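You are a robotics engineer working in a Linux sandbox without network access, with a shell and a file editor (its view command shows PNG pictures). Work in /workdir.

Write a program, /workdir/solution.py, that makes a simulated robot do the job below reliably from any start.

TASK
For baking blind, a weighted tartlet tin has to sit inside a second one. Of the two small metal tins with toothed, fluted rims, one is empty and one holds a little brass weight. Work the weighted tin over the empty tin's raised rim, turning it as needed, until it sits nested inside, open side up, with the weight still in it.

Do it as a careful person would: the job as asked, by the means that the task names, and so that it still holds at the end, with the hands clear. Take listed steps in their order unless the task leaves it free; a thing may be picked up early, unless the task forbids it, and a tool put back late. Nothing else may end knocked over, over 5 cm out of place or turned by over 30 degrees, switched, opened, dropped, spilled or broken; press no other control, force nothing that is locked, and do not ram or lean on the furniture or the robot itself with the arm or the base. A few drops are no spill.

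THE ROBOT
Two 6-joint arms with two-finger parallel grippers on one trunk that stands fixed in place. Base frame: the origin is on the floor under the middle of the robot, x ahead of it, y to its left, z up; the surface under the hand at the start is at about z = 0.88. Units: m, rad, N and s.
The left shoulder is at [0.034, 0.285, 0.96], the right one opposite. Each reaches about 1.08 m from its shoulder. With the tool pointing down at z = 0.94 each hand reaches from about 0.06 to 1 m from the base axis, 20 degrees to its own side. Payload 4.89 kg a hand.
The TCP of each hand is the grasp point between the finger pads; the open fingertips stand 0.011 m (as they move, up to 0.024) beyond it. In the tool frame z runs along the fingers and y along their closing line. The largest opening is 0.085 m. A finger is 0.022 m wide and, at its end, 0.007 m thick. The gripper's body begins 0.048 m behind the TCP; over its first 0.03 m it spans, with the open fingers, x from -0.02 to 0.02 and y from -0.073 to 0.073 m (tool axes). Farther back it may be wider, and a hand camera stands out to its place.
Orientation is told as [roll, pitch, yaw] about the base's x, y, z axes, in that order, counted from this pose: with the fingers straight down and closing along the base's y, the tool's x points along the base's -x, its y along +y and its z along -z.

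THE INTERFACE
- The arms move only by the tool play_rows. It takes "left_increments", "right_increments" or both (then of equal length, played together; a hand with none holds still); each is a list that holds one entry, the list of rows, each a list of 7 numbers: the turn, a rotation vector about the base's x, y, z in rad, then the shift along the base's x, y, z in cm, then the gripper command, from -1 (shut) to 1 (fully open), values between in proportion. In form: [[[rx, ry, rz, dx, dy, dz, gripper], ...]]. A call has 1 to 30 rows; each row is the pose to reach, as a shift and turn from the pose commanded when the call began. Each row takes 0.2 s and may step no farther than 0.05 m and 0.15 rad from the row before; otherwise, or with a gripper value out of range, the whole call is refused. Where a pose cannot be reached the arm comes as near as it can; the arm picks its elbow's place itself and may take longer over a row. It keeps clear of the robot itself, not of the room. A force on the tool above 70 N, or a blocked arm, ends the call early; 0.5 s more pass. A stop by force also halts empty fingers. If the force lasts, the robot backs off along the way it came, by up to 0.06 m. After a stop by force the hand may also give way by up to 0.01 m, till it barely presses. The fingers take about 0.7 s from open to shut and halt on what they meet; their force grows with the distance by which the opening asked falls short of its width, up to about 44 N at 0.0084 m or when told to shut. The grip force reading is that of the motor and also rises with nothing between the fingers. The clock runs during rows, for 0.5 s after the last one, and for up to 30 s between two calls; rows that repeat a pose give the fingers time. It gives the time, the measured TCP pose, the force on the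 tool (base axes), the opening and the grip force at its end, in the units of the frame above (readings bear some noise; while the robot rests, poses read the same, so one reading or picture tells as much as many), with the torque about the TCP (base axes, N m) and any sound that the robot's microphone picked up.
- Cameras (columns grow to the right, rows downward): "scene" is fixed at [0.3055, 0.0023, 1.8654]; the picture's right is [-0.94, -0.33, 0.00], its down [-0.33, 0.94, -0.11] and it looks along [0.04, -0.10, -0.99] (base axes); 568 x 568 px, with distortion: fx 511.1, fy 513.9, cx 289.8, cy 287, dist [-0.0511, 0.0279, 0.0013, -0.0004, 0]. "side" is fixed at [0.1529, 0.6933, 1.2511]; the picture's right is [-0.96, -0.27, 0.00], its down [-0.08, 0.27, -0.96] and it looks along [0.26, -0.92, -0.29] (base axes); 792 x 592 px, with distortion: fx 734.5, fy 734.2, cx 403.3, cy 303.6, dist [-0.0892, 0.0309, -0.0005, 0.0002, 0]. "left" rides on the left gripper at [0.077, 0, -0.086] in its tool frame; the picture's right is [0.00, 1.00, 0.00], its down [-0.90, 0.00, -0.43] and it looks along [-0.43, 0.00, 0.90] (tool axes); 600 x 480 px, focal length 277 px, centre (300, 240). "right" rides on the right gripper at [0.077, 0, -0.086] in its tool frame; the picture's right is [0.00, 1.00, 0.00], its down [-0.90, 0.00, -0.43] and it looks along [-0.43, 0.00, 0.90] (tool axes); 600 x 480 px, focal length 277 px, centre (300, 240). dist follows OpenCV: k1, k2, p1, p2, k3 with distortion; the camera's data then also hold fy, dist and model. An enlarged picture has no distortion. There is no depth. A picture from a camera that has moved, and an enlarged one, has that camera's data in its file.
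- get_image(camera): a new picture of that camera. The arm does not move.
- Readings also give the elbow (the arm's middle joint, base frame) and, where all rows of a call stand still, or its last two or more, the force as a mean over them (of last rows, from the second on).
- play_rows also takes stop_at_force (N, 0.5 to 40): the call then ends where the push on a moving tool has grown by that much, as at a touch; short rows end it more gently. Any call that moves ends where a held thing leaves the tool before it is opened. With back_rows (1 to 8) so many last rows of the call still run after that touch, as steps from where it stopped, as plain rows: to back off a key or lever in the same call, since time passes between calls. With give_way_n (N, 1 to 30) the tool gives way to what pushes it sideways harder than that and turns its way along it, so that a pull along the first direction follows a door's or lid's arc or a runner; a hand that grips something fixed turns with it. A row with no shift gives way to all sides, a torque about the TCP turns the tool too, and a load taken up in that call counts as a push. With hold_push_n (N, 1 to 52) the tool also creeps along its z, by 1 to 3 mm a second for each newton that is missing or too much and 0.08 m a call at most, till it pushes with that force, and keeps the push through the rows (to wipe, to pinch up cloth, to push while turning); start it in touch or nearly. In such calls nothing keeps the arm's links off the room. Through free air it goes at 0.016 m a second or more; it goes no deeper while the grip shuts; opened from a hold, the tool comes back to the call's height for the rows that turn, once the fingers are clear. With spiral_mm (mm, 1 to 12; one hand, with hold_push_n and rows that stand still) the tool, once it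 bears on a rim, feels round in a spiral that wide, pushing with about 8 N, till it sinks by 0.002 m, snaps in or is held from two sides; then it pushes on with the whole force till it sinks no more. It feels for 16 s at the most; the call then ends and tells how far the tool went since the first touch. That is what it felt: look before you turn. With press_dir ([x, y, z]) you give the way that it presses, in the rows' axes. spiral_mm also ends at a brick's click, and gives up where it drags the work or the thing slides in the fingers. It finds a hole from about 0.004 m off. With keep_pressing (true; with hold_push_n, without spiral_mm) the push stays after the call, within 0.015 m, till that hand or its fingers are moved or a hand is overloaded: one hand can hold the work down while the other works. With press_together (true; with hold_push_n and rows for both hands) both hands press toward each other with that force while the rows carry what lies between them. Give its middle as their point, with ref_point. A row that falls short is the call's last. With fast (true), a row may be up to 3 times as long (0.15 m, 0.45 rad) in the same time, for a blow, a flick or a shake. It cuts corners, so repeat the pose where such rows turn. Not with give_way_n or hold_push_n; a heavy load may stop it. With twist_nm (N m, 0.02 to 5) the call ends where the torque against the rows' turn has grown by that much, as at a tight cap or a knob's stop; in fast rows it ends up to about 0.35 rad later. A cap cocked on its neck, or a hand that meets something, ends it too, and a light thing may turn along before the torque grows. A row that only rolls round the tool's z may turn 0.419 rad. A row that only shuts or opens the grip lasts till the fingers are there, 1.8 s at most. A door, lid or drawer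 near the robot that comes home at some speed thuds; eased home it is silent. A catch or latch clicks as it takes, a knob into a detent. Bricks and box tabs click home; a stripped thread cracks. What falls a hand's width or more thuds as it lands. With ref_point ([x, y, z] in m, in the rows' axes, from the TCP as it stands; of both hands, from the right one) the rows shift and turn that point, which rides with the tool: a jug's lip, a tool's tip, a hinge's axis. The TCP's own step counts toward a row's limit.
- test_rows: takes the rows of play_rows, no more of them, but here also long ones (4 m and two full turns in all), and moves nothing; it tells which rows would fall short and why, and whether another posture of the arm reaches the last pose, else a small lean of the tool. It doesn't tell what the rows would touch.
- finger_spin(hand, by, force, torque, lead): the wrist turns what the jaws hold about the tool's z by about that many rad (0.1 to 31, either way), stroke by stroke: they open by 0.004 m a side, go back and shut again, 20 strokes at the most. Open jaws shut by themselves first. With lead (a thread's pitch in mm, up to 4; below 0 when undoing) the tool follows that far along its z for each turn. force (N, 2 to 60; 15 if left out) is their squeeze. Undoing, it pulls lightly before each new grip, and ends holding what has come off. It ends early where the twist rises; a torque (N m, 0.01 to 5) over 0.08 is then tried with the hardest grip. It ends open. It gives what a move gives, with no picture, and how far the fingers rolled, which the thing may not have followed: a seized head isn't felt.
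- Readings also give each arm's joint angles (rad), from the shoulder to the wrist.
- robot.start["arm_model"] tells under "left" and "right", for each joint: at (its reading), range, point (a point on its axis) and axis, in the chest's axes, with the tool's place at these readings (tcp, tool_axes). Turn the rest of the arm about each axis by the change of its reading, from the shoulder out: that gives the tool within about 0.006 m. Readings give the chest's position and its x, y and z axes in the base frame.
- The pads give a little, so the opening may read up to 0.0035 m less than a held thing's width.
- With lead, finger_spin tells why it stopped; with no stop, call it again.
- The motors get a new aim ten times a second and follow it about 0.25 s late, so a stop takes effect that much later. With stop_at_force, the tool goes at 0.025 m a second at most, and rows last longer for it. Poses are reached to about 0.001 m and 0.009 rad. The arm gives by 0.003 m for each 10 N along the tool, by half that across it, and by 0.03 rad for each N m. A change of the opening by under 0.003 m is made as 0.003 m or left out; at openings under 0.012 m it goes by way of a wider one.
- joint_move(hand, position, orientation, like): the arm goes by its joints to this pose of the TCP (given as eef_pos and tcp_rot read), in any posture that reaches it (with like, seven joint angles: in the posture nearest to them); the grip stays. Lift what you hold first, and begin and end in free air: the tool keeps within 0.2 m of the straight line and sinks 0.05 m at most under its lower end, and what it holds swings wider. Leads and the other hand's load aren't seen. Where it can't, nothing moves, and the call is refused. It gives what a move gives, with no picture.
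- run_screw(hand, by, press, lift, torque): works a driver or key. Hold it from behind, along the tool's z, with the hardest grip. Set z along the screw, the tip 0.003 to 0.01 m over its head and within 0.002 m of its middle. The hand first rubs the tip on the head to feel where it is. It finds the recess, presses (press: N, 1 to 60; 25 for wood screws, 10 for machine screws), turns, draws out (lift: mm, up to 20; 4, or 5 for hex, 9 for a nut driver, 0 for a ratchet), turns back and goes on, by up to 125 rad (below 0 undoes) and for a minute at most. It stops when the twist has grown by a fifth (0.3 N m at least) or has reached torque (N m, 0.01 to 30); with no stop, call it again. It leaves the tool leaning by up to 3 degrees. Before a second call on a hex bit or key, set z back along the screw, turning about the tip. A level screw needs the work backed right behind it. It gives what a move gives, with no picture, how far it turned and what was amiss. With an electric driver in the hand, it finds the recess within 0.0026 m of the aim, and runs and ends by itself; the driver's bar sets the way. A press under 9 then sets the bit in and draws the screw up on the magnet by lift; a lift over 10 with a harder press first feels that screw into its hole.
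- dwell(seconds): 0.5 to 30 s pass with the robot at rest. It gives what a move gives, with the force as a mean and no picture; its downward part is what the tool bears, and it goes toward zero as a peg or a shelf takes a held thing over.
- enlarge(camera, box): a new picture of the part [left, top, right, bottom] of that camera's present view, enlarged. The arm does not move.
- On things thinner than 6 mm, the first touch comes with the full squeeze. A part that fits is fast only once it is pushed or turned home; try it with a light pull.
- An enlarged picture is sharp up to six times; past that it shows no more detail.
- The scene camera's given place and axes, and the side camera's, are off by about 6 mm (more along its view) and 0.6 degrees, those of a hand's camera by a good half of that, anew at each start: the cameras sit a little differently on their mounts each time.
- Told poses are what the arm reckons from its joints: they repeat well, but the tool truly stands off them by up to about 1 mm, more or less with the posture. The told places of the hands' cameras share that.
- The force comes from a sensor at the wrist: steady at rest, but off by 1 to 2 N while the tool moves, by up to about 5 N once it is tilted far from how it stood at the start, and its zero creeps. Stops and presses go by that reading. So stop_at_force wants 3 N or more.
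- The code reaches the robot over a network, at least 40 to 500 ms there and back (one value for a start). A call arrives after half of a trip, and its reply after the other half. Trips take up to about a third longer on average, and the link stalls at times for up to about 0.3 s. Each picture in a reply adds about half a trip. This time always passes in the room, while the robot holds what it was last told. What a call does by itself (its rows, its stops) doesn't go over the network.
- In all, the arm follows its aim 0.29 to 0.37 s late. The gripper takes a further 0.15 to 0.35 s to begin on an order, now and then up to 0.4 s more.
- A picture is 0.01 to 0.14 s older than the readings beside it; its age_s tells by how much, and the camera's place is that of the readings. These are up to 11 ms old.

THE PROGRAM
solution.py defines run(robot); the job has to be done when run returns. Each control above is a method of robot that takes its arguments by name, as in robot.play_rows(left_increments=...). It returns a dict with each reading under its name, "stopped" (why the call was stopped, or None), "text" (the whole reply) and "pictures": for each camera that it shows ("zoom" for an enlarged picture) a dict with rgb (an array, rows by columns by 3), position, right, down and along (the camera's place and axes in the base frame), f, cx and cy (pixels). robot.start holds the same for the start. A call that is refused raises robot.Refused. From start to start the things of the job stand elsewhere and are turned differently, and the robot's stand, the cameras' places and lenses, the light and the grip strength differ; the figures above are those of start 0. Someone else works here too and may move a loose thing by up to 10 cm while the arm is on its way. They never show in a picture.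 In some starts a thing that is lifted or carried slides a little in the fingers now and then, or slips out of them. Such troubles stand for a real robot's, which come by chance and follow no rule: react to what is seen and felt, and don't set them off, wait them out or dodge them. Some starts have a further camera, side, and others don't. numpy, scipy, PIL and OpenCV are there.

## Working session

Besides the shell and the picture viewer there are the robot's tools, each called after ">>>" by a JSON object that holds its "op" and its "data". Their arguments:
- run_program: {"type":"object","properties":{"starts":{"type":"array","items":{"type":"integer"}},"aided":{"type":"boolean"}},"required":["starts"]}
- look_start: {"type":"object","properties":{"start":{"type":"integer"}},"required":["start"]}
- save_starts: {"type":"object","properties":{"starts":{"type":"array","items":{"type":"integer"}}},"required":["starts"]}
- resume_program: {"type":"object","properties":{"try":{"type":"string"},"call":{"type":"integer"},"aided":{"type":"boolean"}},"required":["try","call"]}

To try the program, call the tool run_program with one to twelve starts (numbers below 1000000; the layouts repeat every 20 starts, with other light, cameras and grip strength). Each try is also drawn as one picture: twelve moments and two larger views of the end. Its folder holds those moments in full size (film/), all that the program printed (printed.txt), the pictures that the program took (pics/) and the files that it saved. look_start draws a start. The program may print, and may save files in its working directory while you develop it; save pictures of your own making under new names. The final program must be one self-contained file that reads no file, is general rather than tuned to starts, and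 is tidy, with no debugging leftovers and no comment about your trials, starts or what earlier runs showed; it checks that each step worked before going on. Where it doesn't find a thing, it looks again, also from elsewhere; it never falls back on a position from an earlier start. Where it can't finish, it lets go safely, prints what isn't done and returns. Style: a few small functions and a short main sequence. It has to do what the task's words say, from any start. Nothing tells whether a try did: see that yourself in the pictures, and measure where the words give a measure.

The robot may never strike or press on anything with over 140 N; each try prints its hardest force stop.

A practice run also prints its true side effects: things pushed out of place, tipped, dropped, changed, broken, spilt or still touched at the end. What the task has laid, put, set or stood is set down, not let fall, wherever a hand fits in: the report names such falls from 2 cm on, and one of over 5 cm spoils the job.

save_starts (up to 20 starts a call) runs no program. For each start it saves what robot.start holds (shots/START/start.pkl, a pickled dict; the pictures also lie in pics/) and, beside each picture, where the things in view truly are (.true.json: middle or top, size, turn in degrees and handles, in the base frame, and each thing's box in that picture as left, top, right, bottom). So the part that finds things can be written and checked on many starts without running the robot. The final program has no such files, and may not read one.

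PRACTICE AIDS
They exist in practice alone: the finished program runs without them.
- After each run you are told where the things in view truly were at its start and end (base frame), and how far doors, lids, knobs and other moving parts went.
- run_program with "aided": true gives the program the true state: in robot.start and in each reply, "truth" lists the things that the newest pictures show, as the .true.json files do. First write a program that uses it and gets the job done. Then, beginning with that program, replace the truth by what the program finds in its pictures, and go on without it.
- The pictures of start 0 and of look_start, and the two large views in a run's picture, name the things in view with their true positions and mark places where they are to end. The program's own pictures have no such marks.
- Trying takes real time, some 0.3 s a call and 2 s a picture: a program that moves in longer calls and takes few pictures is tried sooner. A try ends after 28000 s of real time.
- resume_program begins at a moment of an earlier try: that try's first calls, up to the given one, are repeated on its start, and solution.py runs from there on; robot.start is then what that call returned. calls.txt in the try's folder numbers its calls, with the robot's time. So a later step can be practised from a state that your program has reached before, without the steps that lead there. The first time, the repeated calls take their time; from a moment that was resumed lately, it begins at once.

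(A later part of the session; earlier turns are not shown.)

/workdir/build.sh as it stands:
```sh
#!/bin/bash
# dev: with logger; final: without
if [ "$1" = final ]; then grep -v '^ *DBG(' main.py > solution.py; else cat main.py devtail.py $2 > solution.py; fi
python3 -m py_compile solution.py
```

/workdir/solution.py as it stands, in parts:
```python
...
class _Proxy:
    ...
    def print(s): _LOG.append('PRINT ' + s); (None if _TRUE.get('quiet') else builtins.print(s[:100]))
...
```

>>> {"op": "run_program", "data": {"starts": [20,40,42,43,44,45,46,47,48,49,317,321]}}

```text
start 20: the program ran to its end; ended at 93 s after 60 calls; force stops 0; side effects: none; picture: runs/026_start20/film.png
truly, at the start (base frame, m): fluted tartlet tin middle [0.35, 0.1, 0.889], turned 120.0 degrees; fluted tartlet tin middle [0.417, -0.137, 0.889], turned -121.0 degrees; dial middle [0.57, -0.45, 0.928], turned to 0.0 degrees (shut 0.0, open 355.0); pudding basin middle [0.58, -0.19, 0.908], turned 90.0 degrees; kitchen timer middle [0.57, -0.45, 0.897], turned -90.0 degrees; apple middle [0.583, 0.094, 0.909], turned 91.0 degrees; lettuce leaf middle [0.588, 0.29, 0.912], turned 145.0 degrees; rice jug middle [0.708, -0.43, 0.925], turned -180.0 degrees; lettuce leaf middle [0.608, 0.3, 0.905], turned 120.0 degrees; salad bowl middle [0.61, 0.3, 0.91], turned 90.0 degrees; lettuce leaf middle [0.61, 0.3, 0.893], turned 90.0 degrees; five hundred gram weight middle [0.75, -0.22, 0.906], turned -90.0 degrees; twenty gram weight middle [0.35, 0.1, 0.893], turned 90.0 degrees; onion middle [0.586, -0.034, 0.91], turned 90.0 degrees; two hundred gram weight middle [0.75, -0.158, 0.899], turned -90.0 degrees; hundred gram weight middle [0.75, -0.096, 0.895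], turned -90.0 degrees
truly, at the end (base frame, m): fluted tartlet tin middle [0.417, -0.137, 0.9], turned 119.0 degrees; fluted tartlet tin middle [0.417, -0.137, 0.889], turned -121.0 degrees; dial middle [0.57, -0.45, 0.928], turned to 0.0 degrees (shut 0.0, open 355.0); sponge middle [0.515, 0.47, 0.895]; kitchen timer middle [0.57, -0.45, 0.897], turned -90.0 degrees; churn crank middle [0.649, 0.571, 0.99], turned to -0.1 degrees (shut 0.0, open 360.0); lettuce leaf middle [0.588, 0.29, 0.912], turned 145.0 degrees; lettuce leaf middle [0.608, 0.3, 0.905], turned 120.0 degrees; salad bowl middle [0.61, 0.3, 0.91], turned 90.0 degrees; lettuce leaf middle [0.61, 0.3, 0.893], turned 90.0 degrees; butter churn middle [0.65, 0.58, 0.98], turned -90.0 degrees; rice jug middle [0.708, -0.43, 0.925], turned -180.0 degrees; nutcracker lever middle [0.62, -0.75, 1.122], turned to -95.0 degrees (shut -95.0, open 3.0); pudding basin middle [0.58, -0.19, 0.908], turned 90.0 degrees; twenty gram weight middle [0.417, -0.137, 0.904], turned 89.0 degrees; apple middle [0.583, 0.094, 0.909], turned 91.0 degrees
truly, parts that move: dial turns from 0 (shut) to 355 (open) degrees: 0 at the start, 0 to 0 on the way, 0 at the end; salad spinner crank turns from 0 (shut) to 360 (open) degrees: 0 at the start, 0 to 0 on the way, 0 at the end; churn crank turns from 0 (shut) to 360 (open) degrees: -0.1 at the start, -0.1 to -0.1 on the way, -0.1 at the end; nutcracker lever turns from -95 (shut) to 3 (open) degrees: -95 at the start, -95 to -95 on the way, -95 at the end

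start 40: the program ran to its end; ended at 115 s after 62 calls; force stops 0; side effects: none; picture: runs/026_start40/film.png
truly, at the start (base frame, m): fluted tartlet tin middle [0.35, 0.1, 0.889], turned 120.0 degrees; fluted tartlet tin middle [0.417, -0.137, 0.889], turned -121.0 degrees; apple middle [0.583, 0.094, 0.909], turned 91.0 degrees; lettuce leaf middle [0.588, 0.289, 0.912], turned 145.0 degrees; salad bowl middle [0.61, 0.3, 0.91], turned 90.0 degrees; lettuce leaf middle [0.608, 0.299, 0.905], turned 120.0 degrees; lettuce leaf middle [0.61, 0.3, 0.893], turned 90.0 degrees; pudding basin middle [0.58, -0.19, 0.908], turned 90.0 degrees; dial middle [0.57, -0.45, 0.928], turned to 0.0 degrees (shut 0.0, open 355.0); onion middle [0.586, -0.034, 0.91], turned 90.0 degrees; kitchen timer middle [0.57, -0.45, 0.897], turned -90.0 degrees; salad spinner crank middle [0.91, 0.115, 1.08], turned to 0.0 degrees (shut 0.0, open 360.0); twenty gram weight middle [0.35, 0.1, 0.893], turned 90.0 degrees; salad spinner lid middle [0.907, 0.29, 1.01], turned to -0.0 degrees (shut 0.0, open 100.0); fifty gram weight middle [0.75, -0.034, 0.892], turned -90.0 degrees; rice jug middle [0.708, -0.43, 0.925], turned -180.0 degrees
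truly, at the end (base frame, m): fluted tartlet tin middle [0.418, -0.137, 0.9], turned 118.0 degrees; fluted tartlet tin middle [0.418, -0.137, 0.889], turned -121.0 degrees; dial middle [0.57, -0.45, 0.928], turned to 0.0 degrees (shut 0.0, open 355.0); sponge middle [0.515, 0.47, 0.895]; kitchen timer middle [0.57, -0.45, 0.897], turned -90.0 degrees; churn crank middle [0.649, 0.571, 0.99], turned to -0.1 degrees (shut 0.0, open 360.0); lettuce leaf middle [0.588, 0.289, 0.912], turned 145.0 degrees; lettuce leaf middle [0.608, 0.299, 0.905], turned 120.0 degrees; salad bowl middle [0.61, 0.3, 0.91], turned 90.0 degrees; lettuce leaf middle [0.61, 0.3, 0.893], turned 90.0 degrees; butter churn middle [0.651, 0.58, 0.98], turned -90.0 degrees; rice jug middle [0.708, -0.43, 0.925], turned -180.0 degrees; nutcracker lever middle [0.62, -0.75, 1.122], turned to -95.0 degrees (shut -95.0, open 3.0); pudding basin middle [0.58, -0.19, 0.908], turned 90.0 degrees; twenty gram weight middle [0.418, -0.137, 0.904], turned 88.0 degrees; coffee mill crank middle [0.62, 0.79, 1.113], turned to -0.0 degrees (shut 0.0, open 360.0)
truly, parts that move: dial turns from 0 (shut) to 355 (open) degrees: 0 at the start, 0 to 0 on the way, 0 at the end; salad spinner crank turns from 0 (shut) to 360 (open) degrees: 0 at the start, 0 to 0 on the way, 0 at the end; salad spinner lid turns from 0 (shut) to 100 (open) degrees: -0 at the start, -0 to -0 on the way, -0 at the end; churn crank turns from 0 (shut) to 360 (open) degrees: -0.1 at the start, -0.1 to -0.1 on the way, -0.1 at the end; coffee mill crank turns from 0 (shut) to 360 (open) degrees: -0 at the start, -0 to -0 on the way, -0 at the end; nutcracker lever turns from -95 (shut) to 3 (open) degrees: -95 at the start, -95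 to -95 on the way, -95 at the end

start 42: the program ran to its end; ended at 115 s after 60 calls; force stops 0; side effects: none; picture: runs/026_start42/film.png
truly, at the start (base frame, m): fluted tartlet tin middle [0.4, 0.1, 0.889], turned 120.0 degrees; fluted tartlet tin middle [0.418, -0.127, 0.889], turned -65.0 degrees; pudding basin middle [0.63, -0.19, 0.908], turned 90.0 degrees; dial middle [0.62, -0.45, 0.928], turned to 0.0 degrees (shut 0.0, open 355.0); lettuce leaf middle [0.638, 0.29, 0.912], turned 145.0 degrees; apple middle [0.633, 0.094, 0.909], turned 91.0 degrees; kitchen timer middle [0.62, -0.45, 0.897], turned -90.0 degrees; lettuce leaf middle [0.658, 0.3, 0.905], turned 120.0 degrees; salad bowl middle [0.66, 0.3, 0.91], turned 90.0 degrees; twenty gram weight middle [0.4, 0.1, 0.893], turned 90.0 degrees; lettuce leaf middle [0.66, 0.3, 0.893], turned 90.0 degrees; rice jug middle [0.758, -0.43, 0.925], turned -180.0 degrees; five hundred gram weight middle [0.8, -0.22, 0.906], turned -90.0 degrees; two hundred gram weight middle [0.8, -0.158, 0.899], turned -90.0 degrees; onion middle [0.636, -0.034, 0.91], turned 90.0 degrees; sponge middle [0.565, 0.47, 0.895]
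truly, at the end (base frame, m): fluted tartlet tin middle [0.419, -0.127, 0.9], turned 115.0 degrees; fluted tartlet tin middle [0.419, -0.127, 0.889], turned -65.0 degrees; dial middle [0.62, -0.45, 0.928], turned to 0.0 degrees (shut 0.0, open 355.0); sponge middle [0.565, 0.47, 0.895]; kitchen timer middle [0.62, -0.45, 0.897], turned -90.0 degrees; churn crank middle [0.699, 0.571, 0.99], turned to -0.1 degrees (shut 0.0, open 360.0); lettuce leaf middle [0.638, 0.29, 0.912], turned 145.0 degrees; lettuce leaf middle [0.658, 0.3, 0.905], turned 120.0 degrees; salad bowl middle [0.66, 0.3, 0.91], turned 90.0 degrees; lettuce leaf middle [0.66, 0.3, 0.893], turned 90.0 degrees; butter churn middle [0.7, 0.58, 0.98], turned -90.0 degrees; pudding basin middle [0.63, -0.19, 0.908], turned 90.0 degrees; nutcracker lever middle [0.67, -0.75, 1.122], turned to -95.0 degrees (shut -95.0, open 3.0); twenty gram weight middle [0.419, -0.127, 0.904], turned 85.0 degrees; rice jug middle [0.758, -0.43, 0.925], turned -180.0 degrees
truly, parts that move: dial turns from 0 (shut) to 355 (open) degrees: 0 at the start, 0 to 0 on the way, 0 at the end; nutcracker lever turns from -95 (shut) to 3 (open) degrees: -95 at the start, -95 to -95 on the way, -95 at the end; churn crank turns from 0 (shut) to 360 (open) degrees: -0.1 at the start, -0.1 to -0.1 on the way, -0.1 at the end

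start 43: the program ran to its end; ended at 93 s after 61 calls; force stops 0; side effects: none; picture: runs/026_start43/film.png
truly, at the start (base frame, m): fluted tartlet tin middle [0.4, 0.15, 0.889], turned 120.0 degrees; fluted tartlet tin middle [0.441, 0.043, 0.889], turned 114.0 degrees; lettuce leaf middle [0.638, 0.339, 0.912], turned 145.0 degrees; lettuce leaf middle [0.658, 0.349, 0.905], turned 120.0 degrees; salad bowl middle [0.66, 0.35, 0.91], turned 90.0 degrees; lettuce leaf middle [0.66, 0.35, 0.893], turned 90.0 degrees; sponge middle [0.565, 0.52, 0.895]; churn crank middle [0.699, 0.621, 0.99], turned to -0.1 degrees (shut 0.0, open 360.0); apple middle [0.633, 0.144, 0.909], turned 91.0 degrees; pudding basin middle [0.63, -0.14, 0.908], turned 90.0 degrees; onion middle [0.636, 0.016, 0.91], turned 90.0 degrees; butter churn middle [0.701, 0.63, 0.98], turned -90.0 degrees; twenty gram weight middle [0.4, 0.15, 0.893], turned 90.0 degrees; salad spinner lid middle [0.957, 0.34, 1.01], turned to -0.0 degrees (shut 0.0, open 100.0); spinner basket middle [0.96, 0.34, 0.934], turned to -0.0 degrees (shut 0.0, open 360.0); salad spinner middle [0.967, 0.321, 0.955], turned -90.0 degrees
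truly, at the end (base frame, m): fluted tartlet tin middle [0.441, 0.043, 0.9], turned 114.0 degrees; fluted tartlet tin middle [0.441, 0.043, 0.889], turned 114.0 degrees; dial middle [0.62, -0.4, 0.928], turned to 0.0 degrees (shut 0.0, open 355.0); sponge middle [0.565, 0.52, 0.895]; kitchen timer middle [0.62, -0.4, 0.897], turned -90.0 degrees; lettuce leaf middle [0.638, 0.339, 0.912], turned 145.0 degrees; lettuce leaf middle [0.658, 0.349, 0.905], turned 120.0 degrees; salad bowl middle [0.66, 0.35, 0.91], turned 90.0 degrees; lettuce leaf middle [0.66, 0.35, 0.893], turned 90.0 degrees; nutcracker lever middle [0.67, -0.7, 1.122], turned to -95.0 degrees (shut -95.0, open 3.0); churn crank middle [0.699, 0.621, 0.99], turned to -0.1 degrees (shut 0.0, open 360.0); rice jug middle [0.758, -0.38, 0.925], turned -180.0 degrees; butter churn middle [0.701, 0.63, 0.98], turned -90.0 degrees; apple middle [0.633, 0.144, 0.909], turned 91.0 degrees; pudding basin middle [0.63, -0.14, 0.908], turned 90.0 degrees
truly, parts that move: churn crank turns from 0 (shut) to 360 (open) degrees: -0.1 at the start, -0.1 to -0.1 on the way, -0.1 at the end; salad spinner lid turns from 0 (shut) to 100 (open) degrees: -0 at the start, -0 to -0 on the way, -0 at the end; spinner basket turns from 0 (shut) to 360 (open) degrees: -0 at the start, -0 to -0 on the way, -0 at the end; dial turns from 0 (shut) to 355 (open) degrees: 0 at the start, 0 to 0 on the way, 0 at the end; nutcracker lever turns from -95 (shut) to 3 (open) degrees: -95 at the start, -95 to -95 on the way, -95 at the end

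start 44: the program ran to its end; ended at 170 s after 94 calls; force stops 0; side effects: none; picture: runs/026_start44/film.png
truly, at the start (base frame, m): fluted tartlet tin middle [0.35, 0.1, 0.889], turned 120.0 degrees; fluted tartlet tin middle [0.344, -0.19, 0.889], turned 123.0 degrees; lettuce leaf middle [0.588, 0.29, 0.912], turned 145.0 degrees; apple middle [0.583, 0.094, 0.909], turned 91.0 degrees; lettuce leaf middle [0.608, 0.3, 0.905], turned 120.0 degrees; pudding basin middle [0.58, -0.19, 0.908], turned 90.0 degrees; salad bowl middle [0.61, 0.3, 0.91], turned 90.0 degrees; dial middle [0.57, -0.45, 0.928], turned to 0.0 degrees (shut 0.0, open 355.0); lettuce leaf middle [0.61, 0.3, 0.893], turned 90.0 degrees; rice jug middle [0.708, -0.43, 0.925], turned -180.0 degrees; kitchen timer middle [0.57, -0.45, 0.897], turned -90.0 degrees; five hundred gram weight middle [0.75, -0.22, 0.906], turned -90.0 degrees; twenty gram weight middle [0.35, 0.1, 0.893], turned 90.0 degrees; two hundred gram weight middle [0.75, -0.158, 0.899], turned -90.0 degrees; onion middle [0.586, -0.034, 0.91], turned 90.0 degrees; right balance pan middle [0.91, -0.215, 0.999], turned to -0.0 degrees (shut -12.0, open 12.0)
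truly, at the end (base frame, m): fluted tartlet tin middle [0.344, -0.19, 0.9], turned 124.0 degrees; fluted tartlet tin middle [0.344, -0.19, 0.889], turned 123.0 degrees; dial middle [0.57, -0.45, 0.928], turned to 0.0 degrees (shut 0.0, open 355.0); sponge middle [0.515, 0.47, 0.895]; kitchen timer middle [0.57, -0.45, 0.897], turned -90.0 degrees; churn crank middle [0.649, 0.571, 0.99], turned to -0.1 degrees (shut 0.0, open 360.0); lettuce leaf middle [0.588, 0.29, 0.912], turned 145.0 degrees; lettuce leaf middle [0.608, 0.3, 0.905], turned 120.0 degrees; salad bowl middle [0.61, 0.3, 0.91], turned 90.0 degrees; lettuce leaf middle [0.61, 0.3, 0.893], turned 90.0 degrees; butter churn middle [0.65, 0.58, 0.98], turned -90.0 degrees; rice jug middle [0.708, -0.43, 0.925], turned -180.0 degrees; twenty gram weight middle [0.345, -0.193, 0.904], turned 92.0 degrees; nutcracker lever middle [0.62, -0.75, 1.122], turned to -95.0 degrees (shut -95.0, open 3.0); pudding basin middle [0.58, -0.19, 0.908], turned 90.0 degrees; apple middle [0.583, 0.094, 0.909], turned 91.0 degrees
truly, parts that move: dial turns from 0 (shut) to 355 (open) degrees: 0 at the start, 0 to 0 on the way, 0 at the end; right balance pan turns from -12 (shut) to 12 (open) degrees: -0 at the start, -0 to -0 on the way, -0 at the end; churn crank turns from 0 (shut) to 360 (open) degrees: -0.1 at the start, -0.1 to -0.1 on the way, -0.1 at the end; nutcracker lever turns from -95 (shut) to 3 (open) degrees: -95 at the start, -95 to -95 on the way, -95 at the end

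start 45: the program ran to its end; ended at 107 s after 60 calls; force stops 0; side effects: none; picture: runs/026_start45/film.png
truly, at the start (base frame, m): fluted tartlet tin middle [0.4, 0.1, 0.889], turned 120.0 degrees; fluted tartlet tin middle [0.397, -0.142, 0.889], turned -175.0 degrees; dial middle [0.62, -0.45, 0.928], turned to 0.0 degrees (shut 0.0, open 355.0); pudding basin middle [0.63, -0.19, 0.908], turned 90.0 degrees; kitchen timer middle [0.62, -0.45, 0.897], turned -90.0 degrees; lettuce leaf middle [0.638, 0.29, 0.912], turned 145.0 degrees; rice jug middle [0.758, -0.43, 0.925], turned -180.0 degrees; lettuce leaf middle [0.658, 0.3, 0.905], turned 120.0 degrees; salad bowl middle [0.66, 0.3, 0.91], turned 90.0 degrees; apple middle [0.633, 0.094, 0.909], turned 91.0 degrees; lettuce leaf middle [0.66, 0.3, 0.893], turned 90.0 degrees; five hundred gram weight middle [0.8, -0.22, 0.906], turned -90.0 degrees; twenty gram weight middle [0.4, 0.1, 0.893], turned 90.0 degrees; onion middle [0.636, -0.034, 0.91], turned 90.0 degrees; two hundred gram weight middle [0.8, -0.158, 0.899], turned -90.0 degrees; sponge middle [0.565, 0.47, 0.895]
truly, at the end (base frame, m): fluted tartlet tin middle [0.398, -0.142, 0.9], turned 125.0 degrees; fluted tartlet tin middle [0.398, -0.142, 0.889], turned -175.0 degrees; dial middle [0.62, -0.45, 0.928], turned to 0.0 degrees (shut 0.0, open 355.0); sponge middle [0.565, 0.47, 0.895]; kitchen timer middle [0.62, -0.45, 0.897], turned -90.0 degrees; churn crank middle [0.699, 0.571, 0.99], turned to -0.1 degrees (shut 0.0, open 360.0); lettuce leaf middle [0.638, 0.29, 0.912], turned 145.0 degrees; lettuce leaf middle [0.658, 0.3, 0.905], turned 120.0 degrees; salad bowl middle [0.66, 0.3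, 0.91], turned 90.0 degrees; lettuce leaf middle [0.66, 0.3, 0.893], turned 90.0 degrees; butter churn middle [0.7, 0.58, 0.98], turned -90.0 degrees; twenty gram weight middle [0.398, -0.141, 0.904], turned 95.0 degrees; pudding basin middle [0.63, -0.19, 0.908], turned 90.0 degrees; nutcracker lever middle [0.67, -0.75, 1.122], turned to -95.0 degrees (shut -95.0, open 3.0); rice jug middle [0.758, -0.43, 0.925], turned -180.0 degrees
truly, parts that move: dial turns from 0 (shut) to 355 (open) degrees: 0 at the start, 0 to 0 on the way, 0 at the end; churn crank turns from 0 (shut) to 360 (open) degrees: -0.1 at the start, -0.1 to -0.1 on the way, -0.1 at the end; nutcracker lever turns from -95 (shut) to 3 (open) degrees: -95 at the start, -95 to -95 on the way, -95 at the end

start 46: the program ran to its end; ended at 98 s after 62 calls; force stops 0; side effects: none; picture: runs/026_start46/film.png
truly, at the start (base frame, m): fluted tartlet tin middle [0.35, 0.1, 0.889], turned 120.0 degrees; fluted tartlet tin middle [0.281, -0.202, 0.889], turned 178.0 degrees; apple middle [0.583, 0.094, 0.909], turned 91.0 degrees; lettuce leaf middle [0.588, 0.289, 0.912], turned 145.0 degrees; salad bowl middle [0.61, 0.3, 0.91], turned 90.0 degrees; lettuce leaf middle [0.608, 0.299, 0.905], turned 120.0 degrees; pudding basin middle [0.58, -0.19, 0.908], turned 90.0 degrees; dial middle [0.57, -0.45, 0.928], turned to 0.0 degrees (shut 0.0, open 355.0); lettuce leaf middle [0.61, 0.3, 0.893], turned 90.0 degrees; onion middle [0.586, -0.034, 0.91], turned 90.0 degrees; twenty gram weight middle [0.35, 0.1, 0.893], turned 90.0 degrees; kitchen timer middle [0.57, -0.45, 0.897], turned -90.0 degrees; rice jug middle [0.708, -0.43, 0.925], turned -180.0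 degrees; five hundred gram weight middle [0.75, -0.22, 0.906], turned -90.0 degrees; fifty gram weight middle [0.75, -0.034, 0.892], turned -90.0 degrees; two hundred gram weight middle [0.75, -0.158, 0.899], turned -90.0 degrees
truly, at the end (base frame, m): fluted tartlet tin middle [0.281, -0.202, 0.9], turned 119.0 degrees; fluted tartlet tin middle [0.281, -0.202, 0.889], turned 178.0 degrees; dial middle [0.57, -0.45, 0.928], turned to 0.0 degrees (shut 0.0, open 355.0); sponge middle [0.515, 0.47, 0.895]; kitchen timer middle [0.57, -0.45, 0.897], turned -90.0 degrees; churn crank middle [0.649, 0.571, 0.99], turned to -0.1 degrees (shut 0.0, open 360.0); lettuce leaf middle [0.588, 0.289, 0.912], turned 145.0 degrees; lettuce leaf middle [0.608, 0.299, 0.905], turned 120.0 degrees; salad bowl middle [0.61, 0.3, 0.91], turned 90.0 degrees; lettuce leaf middle [0.61, 0.3, 0.893], turned 90.0 degrees; butter churn middle [0.651, 0.58, 0.98], turned -90.0 degrees; rice jug middle [0.708, -0.43, 0.925], turned -180.0 degrees; nutcracker lever middle [0.62, -0.75, 1.122], turned to -95.0 degrees (shut -95.0, open 3.0); pudding basin middle [0.58, -0.19, 0.908], turned 90.0 degrees; twenty gram weight middle [0.281, -0.202, 0.904], turned 89.0 degrees; apple middle [0.583, 0.094, 0.909], turned 91.0 degrees
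truly, parts that move: dial turns from 0 (shut) to 355 (open) degrees: 0 at the start, 0 to 0 on the way, 0 at the end; churn crank turns from 0 (shut) to 360 (open) degrees: -0.1 at the start, -0.1 to -0.1 on the way, -0.1 at the end; nutcracker lever turns from -95 (shut) to 3 (open) degrees: -95 at the start, -95 to -95 on the way, -95 at the end

start 47: the program ran to its end; ended at 92 s after 60 calls; force stops 0; side effects: none; picture: runs/026_start47/film.png
truly, at the start (base frame, m): fluted tartlet tin middle [0.35, 0.1, 0.889], turned 120.0 degrees; fluted tartlet tin middle [0.347, -0.123, 0.889], turned -140.0 degrees; pudding basin middle [0.58, -0.19, 0.908], turned 90.0 degrees; dial middle [0.57, -0.45, 0.928], turned to 0.0 degrees (shut 0.0, open 355.0); lettuce leaf middle [0.588, 0.29, 0.912], turned 145.0 degrees; kitchen timer middle [0.57, -0.45, 0.897], turned -90.0 degrees; rice jug middle [0.708, -0.43, 0.925], turned -180.0 degrees; lettuce leaf middle [0.608, 0.3, 0.905], turned 120.0 degrees; salad bowl middle [0.61, 0.3, 0.91], turned 90.0 degrees; five hundred gram weight middle [0.75, -0.22, 0.906], turned -90.0 degrees; apple middle [0.583, 0.094, 0.909], turned 91.0 degrees; lettuce leaf middle [0.61, 0.3, 0.893], turned 90.0 degrees; two hundred gram weight middle [0.75, -0.158, 0.899], turned -90.0 degrees; onion middle [0.586, -0.034, 0.91], turned 90.0 degrees; twenty gram weight middle [0.35, 0.1, 0.893], turned 90.0 degrees; hundred gram weight middle [0.75, -0.096, 0.895], turned -90.0 degrees
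truly, at the end (base frame, m): fluted tartlet tin middle [0.347, -0.123, 0.9], turned 130.0 degrees; fluted tartlet tin middle [0.347, -0.123, 0.889], turned -140.0 degrees; dial middle [0.57, -0.45, 0.928], turned to 0.0 degrees (shut 0.0, open 355.0); sponge middle [0.515, 0.47, 0.895]; kitchen timer middle [0.57, -0.45, 0.897], turned -90.0 degrees; churn crank middle [0.649, 0.571, 0.99], turned to -0.1 degrees (shut 0.0, open 360.0); lettuce leaf middle [0.588, 0.29, 0.912], turned 145.0 degrees; lettuce leaf middle [0.608, 0.3, 0.905], turned 120.0 degrees; salad bowl middle [0.61, 0.3, 0.91], turned 90.0 degrees; lettuce leaf middle [0.61, 0.3, 0.893], turned 90.0 degrees; butter churn middle [0.65, 0.58, 0.98], turned -90.0 degrees; rice jug middle [0.708, -0.43, 0.925], turned -180.0 degrees; nutcracker lever middle [0.62, -0.75, 1.122], turned to -95.0 degrees (shut -95.0, open 3.0); pudding basin middle [0.58, -0.19, 0.908], turned 90.0 degrees; twenty gram weight middle [0.347, -0.123, 0.904], turned 100.0 degrees; apple middle [0.583, 0.094, 0.909], turned 91.0 degrees
truly, parts that move: dial turns from 0 (shut) to 355 (open) degrees: 0 at the start, 0 to 0 on the way, 0 at the end; nutcracker lever turns from -95 (shut) to 3 (open) degrees: -95 at the start, -95 to -95 on the way, -95 at the end; churn crank turns from 0 (shut) to 360 (open) degrees: -0.1 at the start, -0.1 to -0.1 on the way, -0.1 at the end

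start 48: the program ran to its end; ended at 123 s after 61 calls; force stops 0; side effects: none; picture: runs/026_start48/film.png
truly, at the start (base frame, m): fluted tartlet tin middle [0.35, 0.1, 0.889], turned 120.0 degrees; fluted tartlet tin middle [0.429, -0.115, 0.889], turned 167.0 degrees; apple middle [0.583, 0.094, 0.909], turned 91.0 degrees; pudding basin middle [0.58, -0.19, 0.908], turned 90.0 degrees; lettuce leaf middle [0.588, 0.289, 0.912], turned 145.0 degrees; salad bowl middle [0.61, 0.3, 0.91], turned 90.0 degrees; lettuce leaf middle [0.608, 0.299, 0.905], turned 120.0 degrees; lettuce leaf middle [0.61, 0.3, 0.893], turned 90.0 degrees; dial middle [0.57, -0.45, 0.928], turned to 0.0 degrees (shut 0.0, open 355.0); onion middle [0.586, -0.034, 0.91], turned 90.0 degrees; twenty gram weight middle [0.35, 0.1, 0.893], turned 90.0 degrees; kitchen timer middle [0.57, -0.45, 0.897], turned -90.0 degrees; five hundred gram weight middle [0.75, -0.22, 0.906], turned -90.0 degrees; rice jug middle [0.708, -0.43, 0.925], turned -180.0 degrees; two hundred gram weight middle [0.75, -0.158, 0.899], turned -90.0 degrees; fifty gram weight middle [0.75, -0.034, 0.892], turned -90.0 degrees
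truly, at the end (base frame, m): fluted tartlet tin middle [0.43, -0.115, 0.9], turned 107.0 degrees; fluted tartlet tin middle [0.43, -0.115, 0.889], turned 167.0 degrees; dial middle [0.57, -0.45, 0.928], turned to 0.0 degrees (shut 0.0, open 355.0); sponge middle [0.515, 0.47, 0.895]; kitchen timer middle [0.57, -0.45, 0.897], turned -90.0 degrees; churn crank middle [0.649, 0.571, 0.99], turned to -0.1 degrees (shut 0.0, open 360.0); lettuce leaf middle [0.588, 0.289, 0.912], turned 145.0 degrees; lettuce leaf middle [0.608, 0.299, 0.905], turned 120.0 degrees; salad bowl middle [0.61, 0.3, 0.91], turned 90.0 degrees; lettuce leaf middle [0.61, 0.3, 0.893], turned 90.0 degrees; butter churn middle [0.651, 0.58, 0.98], turned -90.0 degrees; rice jug middle [0.708, -0.43, 0.925], turned -180.0 degrees; nutcracker lever middle [0.62, -0.75, 1.122], turned to -95.0 degrees (shut -95.0, open 3.0); pudding basin middle [0.58, -0.19, 0.908], turned 90.0 degrees; twenty gram weight middle [0.43, -0.115, 0.904], turned 77.0 degrees; apple middle [0.583, 0.094, 0.909], turned 91.0 degrees
truly, parts that move: dial turns from 0 (shut) to 355 (open) degrees: 0 at the start, 0 to 0 on the way, 0 at the end; churn crank turns from 0 (shut) to 360 (open) degrees: -0.1 at the start, -0.1 to -0.1 on the way, -0.1 at the end; nutcracker lever turns from -95 (shut) to 3 (open) degrees: -95 at the start, -95 to -95 on the way, -95 at the end

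start 49: the program ran to its end; ended at 109 s after 64 calls; force stops 0; side effects: none; picture: runs/026_start49/film.png
truly, at the start (base frame, m): fluted tartlet tin middle [0.35, 0.15, 0.889], turned 120.0 degrees; fluted tartlet tin middle [0.327, -0.021, 0.889], turned -50.0 degrees; lettuce leaf middle [0.588, 0.339, 0.912], turned 145.0 degrees; lettuce leaf middle [0.608, 0.349, 0.905], turned 120.0 degrees; salad bowl middle [0.61, 0.35, 0.91], turned 90.0 degrees; lettuce leaf middle [0.61, 0.35, 0.893], turned 90.0 degrees; apple middle [0.583, 0.144, 0.909], turned 91.0 degrees; pudding basin middle [0.58, -0.14, 0.908], turned 90.0 degrees; onion middle [0.586, 0.016, 0.91], turned 90.0 degrees; sponge middle [0.515, 0.52, 0.895]; churn crank middle [0.649, 0.621, 0.99], turned to -0.1 degrees (shut 0.0, open 360.0); twenty gram weight middle [0.35, 0.15, 0.893], turned 90.0 degrees; salad spinner lid middle [0.907, 0.34, 1.01], turned to -0.0 degrees (shut 0.0, open 100.0); butter churn middle [0.651, 0.63, 0.98], turned -90.0 degrees; two hundred gram weight middle [0.75, -0.108, 0.899], turned -90.0 degrees; hundred gram weight middle [0.75, -0.046, 0.895], turned -90.0 degrees
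truly, at the end (base frame, m): fluted tartlet tin middle [0.326, -0.022, 0.9], turned 130.0 degrees; fluted tartlet tin middle [0.326, -0.022, 0.889], turned -50.0 degrees; dial middle [0.57, -0.4, 0.928], turned to 0.0 degrees (shut 0.0, open 355.0); kitchen timer middle [0.57, -0.4, 0.897], turned -90.0 degrees; sponge middle [0.515, 0.52, 0.895]; lettuce leaf middle [0.588, 0.339, 0.912], turned 145.0 degrees; lettuce leaf middle [0.608, 0.349, 0.905], turned 120.0 degrees; salad bowl middle [0.61, 0.35, 0.91], turned 90.0 degrees; nutcracker lever middle [0.62, -0.7, 1.122], turned to -95.0 degrees (shut -95.0, open 3.0); churn crank middle [0.649, 0.621, 0.99], turned to -0.1 degrees (shut 0.0, open 360.0); rice jug middle [0.708, -0.38, 0.925], turned -180.0 degrees; butter churn middle [0.651, 0.63, 0.98], turned -90.0 degrees; apple middle [0.583, 0.144, 0.909], turned 91.0 degrees; pudding basin middle [0.58, -0.14, 0.908], turned 90.0 degrees
truly, parts that move: churn crank turns from 0 (shut) to 360 (open) degrees: -0.1 at the start, -0.1 to -0.1 on the way, -0.1 at the end; salad spinner lid turns from 0 (shut) to 100 (open) degrees: -0 at the start, -0 to -0 on the way, -0 at the end; dial turns from 0 (shut) to 355 (open) degrees: 0 at the start, 0 to 0 on the way, 0 at the end; nutcracker lever turns from -95 (shut) to 3 (open) degrees: -95 at the start, -95 to -95 on the way, -95 at the end

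start 317: the program ran to its end; ended at 122 s after 71 calls; force stops 0; side effects: none; picture: runs/026_start317/film.png
truly, at the start (base frame, m): fluted tartlet tin middle [0.813, 0.106, 0.889], turned 165.0 degrees; fluted tartlet tin middle [0.943, -0.124, 0.889], turned -34.0 degrees; twenty gram weight middle [0.813, 0.106, 0.893], turned 135.0 degrees; sponge middle [0.668, 0.484, 0.895]
truly, at the end (base frame, m): fluted tartlet tin middle [0.942, -0.124, 0.9], turned 146.0 degrees; fluted tartlet tin middle [0.942, -0.124, 0.889], turned -33.0 degrees; sponge middle [0.668, 0.484, 0.895]; churn crank middle [0.692, 0.651, 0.99], turned to -0.1 degrees (shut 0.0, open 360.0); butter churn middle [0.686, 0.658, 0.98], turned -45.0 degrees
truly, parts that move: churn crank turns from 0 (shut) to 360 (open) degrees: -0.1 at the start, -0.1 to -0.1 on the way, -0.1 at the end; dial turns from 0 (shut) to 355 (open) degrees: 0 at the start, 0 to 0 on the way, 0 at the end

start 321: the program ran to its end; ended at 151 s after 78 calls; force stops 0; side effects: none; picture: runs/026_start321/film.png
truly, at the start (base frame, m): fluted tartlet tin middle [0.884, 0.035, 0.889], turned 165.0 degrees; fluted tartlet tin middle [0.947, -0.033, 0.889], turned -149.0 degrees; sponge middle [0.739, 0.414, 0.895]; churn crank middle [0.762, 0.58, 0.99], turned to -0.1 degrees (shut 0.0, open 360.0)
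truly, at the end (base frame, m): fluted tartlet tin middle [0.946, -0.033, 0.9], turned 151.0 degrees; fluted tartlet tin middle [0.946, -0.034, 0.889], turned -149.0 degrees; coffee mill crank middle [0.587, 0.714, 1.113], turned to -0.0 degrees (shut 0.0, open 360.0); churn crank middle [0.762, 0.58, 0.99], turned to -0.1 degrees (shut 0.0, open 360.0); sponge middle [0.739, 0.414, 0.895]; coffee mill drawer middle [0.528, 0.74, 0.92], slid to 0.0 (shut 0.0, open 0.078); coffee mill middle [0.546, 0.758, 0.985], turned -45.0 degrees; butter churn middle [0.757, 0.587, 0.98], turned -45.0 degrees
truly, parts that move: churn crank turns from 0 (shut) to 360 (open) degrees: -0.1 at the start, -0.1 to -0.1 on the way, -0.1 at the end; coffee mill crank turns from 0 (shut) to 360 (open) degrees: -0 at the start, -0 to -0 on the way, -0 at the end; coffee mill drawer slides from 0 (shut) to 78 (open) mm: 0 at the start, 0 to 0 on the way, 0 at the end
```

```bash
cd /workdir && for d in runs/026_*; do echo -n "${d#runs/026_}: "; grep -E 'PRINT|^ +weight|^ +final' $d/log.txt | sed -E 's/ +/ /g; s/ az.*//; s/PRINT //; s/: the weighted tin sits.*//' | cut -c1-90 | tr '\n' '|'; echo; done; grep -B3 'held thing' runs/026_start44/log.txt | cut -c1-120 | head -5
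```

```text
start20:  weight 68/49| final [-0.1 -0.1 11. ] tilt 0.2 turn 0.5|Done|
start317:  weight 64/60| final [-0.6 -0.6 10.7] tilt 0.1 turn -0.6|Done|
start321:  weight 69/57| final [-0.7 0. 11. ] tilt 0.8 turn 0.1|Done|
start40:  weight 66/45| final [ 1. 0.2 11.3] tilt 0.5 turn -0.5|Done|
start42:  weight 69/47| final [ 1.2 -0.3 11. ] tilt 0.6 turn 0.2|Done|
start43:  weight 72/44| final [-0.1 -0.1 10.6] tilt 0.6 turn -0.5|Done|
start44: Trouble: stopped in row 13 (right hand): the held thing left the tool; the commanded pose | weight 76/43| weight 68/48| final [ 0.5 0.1 10.7] tilt 0.2 turn -0.0|Done|
start45:  weight 71/53| final [ 0.5 0.2 10.8] tilt 0.4 turn -0.4|Done|
start46:  weight 74/43| final [ 0.5 -0.4 10.7] tilt 0.6 turn 1.1|Done|
start47:  weight 72/54| final [-0.3 -0.4 11.4] tilt 0.8 turn -0.2|Done|
start48:  weight 70/47| final [ 0.7 -0.1 10.9] tilt 0.7 turn -0.1|Done|
start49:  weight 73/42| final [-1.2 -1.1 11.2] tilt 0.6 turn -0.3|Done|
36 r t66.6 [0.3506, 0.1006, 0.9089] r[ 0. -0. -0.] Fz0.0 g0.0634/0.2  
37 r t68.2 [0.3506, 0.1006, 0.9091] r[ 0. -0. -0.] Fz0.1 g0.0569/24.1  
38 r t69.7 [0.3506, 0.1009, 0.9142] r[ 0. -0. -0.] Fz-0.6 g0.0569/24.4  
39 r t73.3 [0.3475, -0.0453, 0.9143] r[0. 0. 3.] Fz-0.6 g0.0511/0.0  row 13 (right hand): the held thing left the tool
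--
```

```bash
cd /workdir && ./build.sh final && wc -l solution.py && awk 'length>120{print FILENAME": "FNR}' solution.py; grep -n -i -E 'DBG|truth|open\(|pickle|start [0-9]|trial|earlier' solution.py; python3 - <<'EOF'
import ast,re
src=open('solution.py').read(); t=ast.parse(src)
names=set()
for n in ast.walk(t):
    if isinstance(n,(ast.FunctionDef,ast.ClassDef)): names.add(n.name)
    elif isinstance(n,ast.alias): names.add(n.asname or n.name)
    elif isinstance(n,ast.Name) and isinstance(n.ctx,ast.Store): names.add(n.id)
    elif isinstance(n,ast.Attribute) and isinstance(n.ctx,ast.Store): names.add(n.attr)
print('once:',[n for n in names if len(re.findall(r'\b'+n+r'\b',src))<2])
for f in ast.walk(t):
    if isinstance(f,ast.FunctionDef):
        st={n.id for n in ast.walk(f) if isinstance(n,ast.Name) and isinstance(n.ctx,ast.Store)}|{a.arg for a in f.args.args}
        ld={n.id for n in ast.walk(f) if isinstance(n,ast.Name) and isinstance(n.ctx,ast.Load)}
        u=st-ld-{'_','self'}
        if u: print(f.name,u)
print(sorted(((f.end_lineno-f.lineno+1,f.name) for f in ast.walk(t) if isinstance(f,ast.FunctionDef)),reverse=True)[:6])
EOF
sed -n 1,55p solution.py; sed -n '/^def weight_lines/,/^# -* moving/p' solution.py
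```

```text
743 solution.py
once: ['run']
[(21, 'stand_weight'), (21, 'match_rims'), (19, 'fit_tin'), (17, 'stances'), (17, 'fit_lying_weight'), (16, 'survey')]
"""Nest the tartlet tin that holds the brass weight in the empty one."""

from dataclasses import dataclass, replace
from itertools import islice

import cv2
import numpy as np
from numpy.lib.stride_tricks import sliding_window_view
from scipy.ndimage import map_coordinates
from scipy.optimize import minimize
from scipy.spatial.transform import Rotation

UP = np.array([0.0, 0.0, 1.0])
TABLE = 0.88               # rough height of the worktop

TIN_HEIGHT = 0.016
RIM_RADIUS = 0.0323        # of the rim's inner edge; the teeth stand out from this by TOOTH
RIM_WIDTH = 0.0006
TOOTH = 0.0013
PITCH = np.radians(30)     # from tooth to tooth
NEST_RISE = 0.011          # a nested tin's rim lies this far over the outer tin's

WEIGHT_PARTS = ((0.007, -0.0055, 0.0055), (0.0036, 0.0095, 0.012))     # body and knob: radius and ends
STANDING_DEPTH = 0.0063    # of the middle of the weight's body under its tin's rim
LYING_DEPTH = 0.0045
CLEAR_WEIGHT = 55          # edge points that a standing weight shows at the least

WIDEST = 0.085             # openings of the jaws
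OPEN = 0.076
GAUGE = 0.063              # between the tin's narrow and its wide way
SQUEEZE = 0.051
ASTRIDE = 0.020            # round the weight
PINCH = 0.013

TIP_REACH = 0.0199         # fingertips beyond the TCP while they hold a tin
TIP_PINCHING = 0.0243      # and while they hold the weight
TIP_CORNER = 0.0106        # half the width of a fingertip
GRIP_DEPTH = 0.007         # fingertips under the rim: they must stay over the outer tin
LEANS = np.radians([0, 15, 20, 25, 30])
ASKEW = np.radians(10)     # a tin that is tilted more than this is set down and taken anew

SKIM = 0.005               # heights of the hold over a standing tin's rim
CROSS = 0.022
NEAR = 0.035
HIGH = 0.07

BRISK = 0.035              # lengths of a row of motion
GENTLE = 0.012

ATTEMPTS = 8


class Trouble(Exception):
    """A step did not work."""

def weight_lines(sight):
    """The edges that a weight standing about the origin shows from a direction."""
    turns = bearing(UP, sight) + np.linspace(-np.pi / 2, np.pi / 2, 12)[:, None]
    for radius, low, high in WEIGHT_PARTS:
        far, near = np.outer((low, high) if sight[2] > 0 else (high, low), UP)
        arc, side = level(turns).apply([radius, 0, 0]), np.linspace(far, near, int(1000 * (high - low)))
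        yield from (far + arc, near + arc, near - arc, side + arc[0], side + arc[-1])


def fit_lying_weight(pic, tin, span=45):
    """The middle of a weight that lies on its side in a tin, and the direction of its knob; None if it stands."""
    view = TopView(pic, tin.centre - LYING_DEPTH * UP, 0.06, 0.0003)
    windows = sliding_window_view(view.edges, (2 * span + 1,) * 2)

    def match(depth, axes):
        centre, score = tin.centre - depth * UP, 0
        for line in weight_lines(axes.inv().apply(view.eye - centre)):
            cells = view.cells(centre + axes.apply(line))
            x, y = cells.round().astype(int).T - span
            score += np.tensordot(np.exp(-2j * np.angle(np.gradient(cells @ [1, 1j]))), windows[y, x], 1).real
        _, peak, _, shift = cv2.minMaxLoc(score)
        return peak, (centre + np.r_[np.subtract(shift, span), 0] * view.cell, axes.apply(UP))

    standing = match(STANDING_DEPTH, level(0.0))[0]
    lying = [match(LYING_DEPTH, Rotation.from_euler("yz", [90, yaw], degrees=True)) for yaw in range(0, 360, 5)]
    return best_of([(2 * standing - CLEAR_WEIGHT, None), *lying])


class Camera:
    def __init__(self, robot, name):
        self.robot, self.name = robot, name

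    def shift(self):
        """How far the camera truly stands from its told place."""
        return np.zeros(3)

    def picture(self, box=None):
        if box is None:
            pic = self.robot.get_image(camera=self.name)["pictures"][self.name]
        else:
            pic = self.robot.enlarge(camera=self.name, box=box)["pictures"]["zoom"]
        return {**pic, "position": pic["position"] + self.shift()}

    def close_up(self, pic, spot):
        """An enlarged picture of a tin's place, or None if that is out of view."""
        pixels = project(pic, Tin(spot, 0, np.zeros(3)).outline(0.024))
        box = np.clip([pixels.min(0), pixels.max(0)], 0, pic["rgb"].shape[1::-1]).astype(int)
        return self.picture(box.ravel().tolist()) if min(box[1] - box[0]) >= 16 else None

    def examine(self, pic, spot, cover):
        """The tin that an enlarged picture shows at a spot, or None."""
        close = self.close_up(pic, spot)
        return close and fit_tin(close, spot, cover)

    def find(self, weighted, spot=None, cover=None):
        """The weighted or the empty tin, or None. Looks at the spot first, then everywhere in view."""
        pic = self.picture()

        def spots():
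            if spot is not None:
                yield spot
            yield from grey_rings(pic)

        tins = (self.examine(pic, each, cover) for each in spots())
        return next((tin for tin in tins if tin and tin.weighted == weighted), None)


# ---------------------------------------------------------------- moving
```

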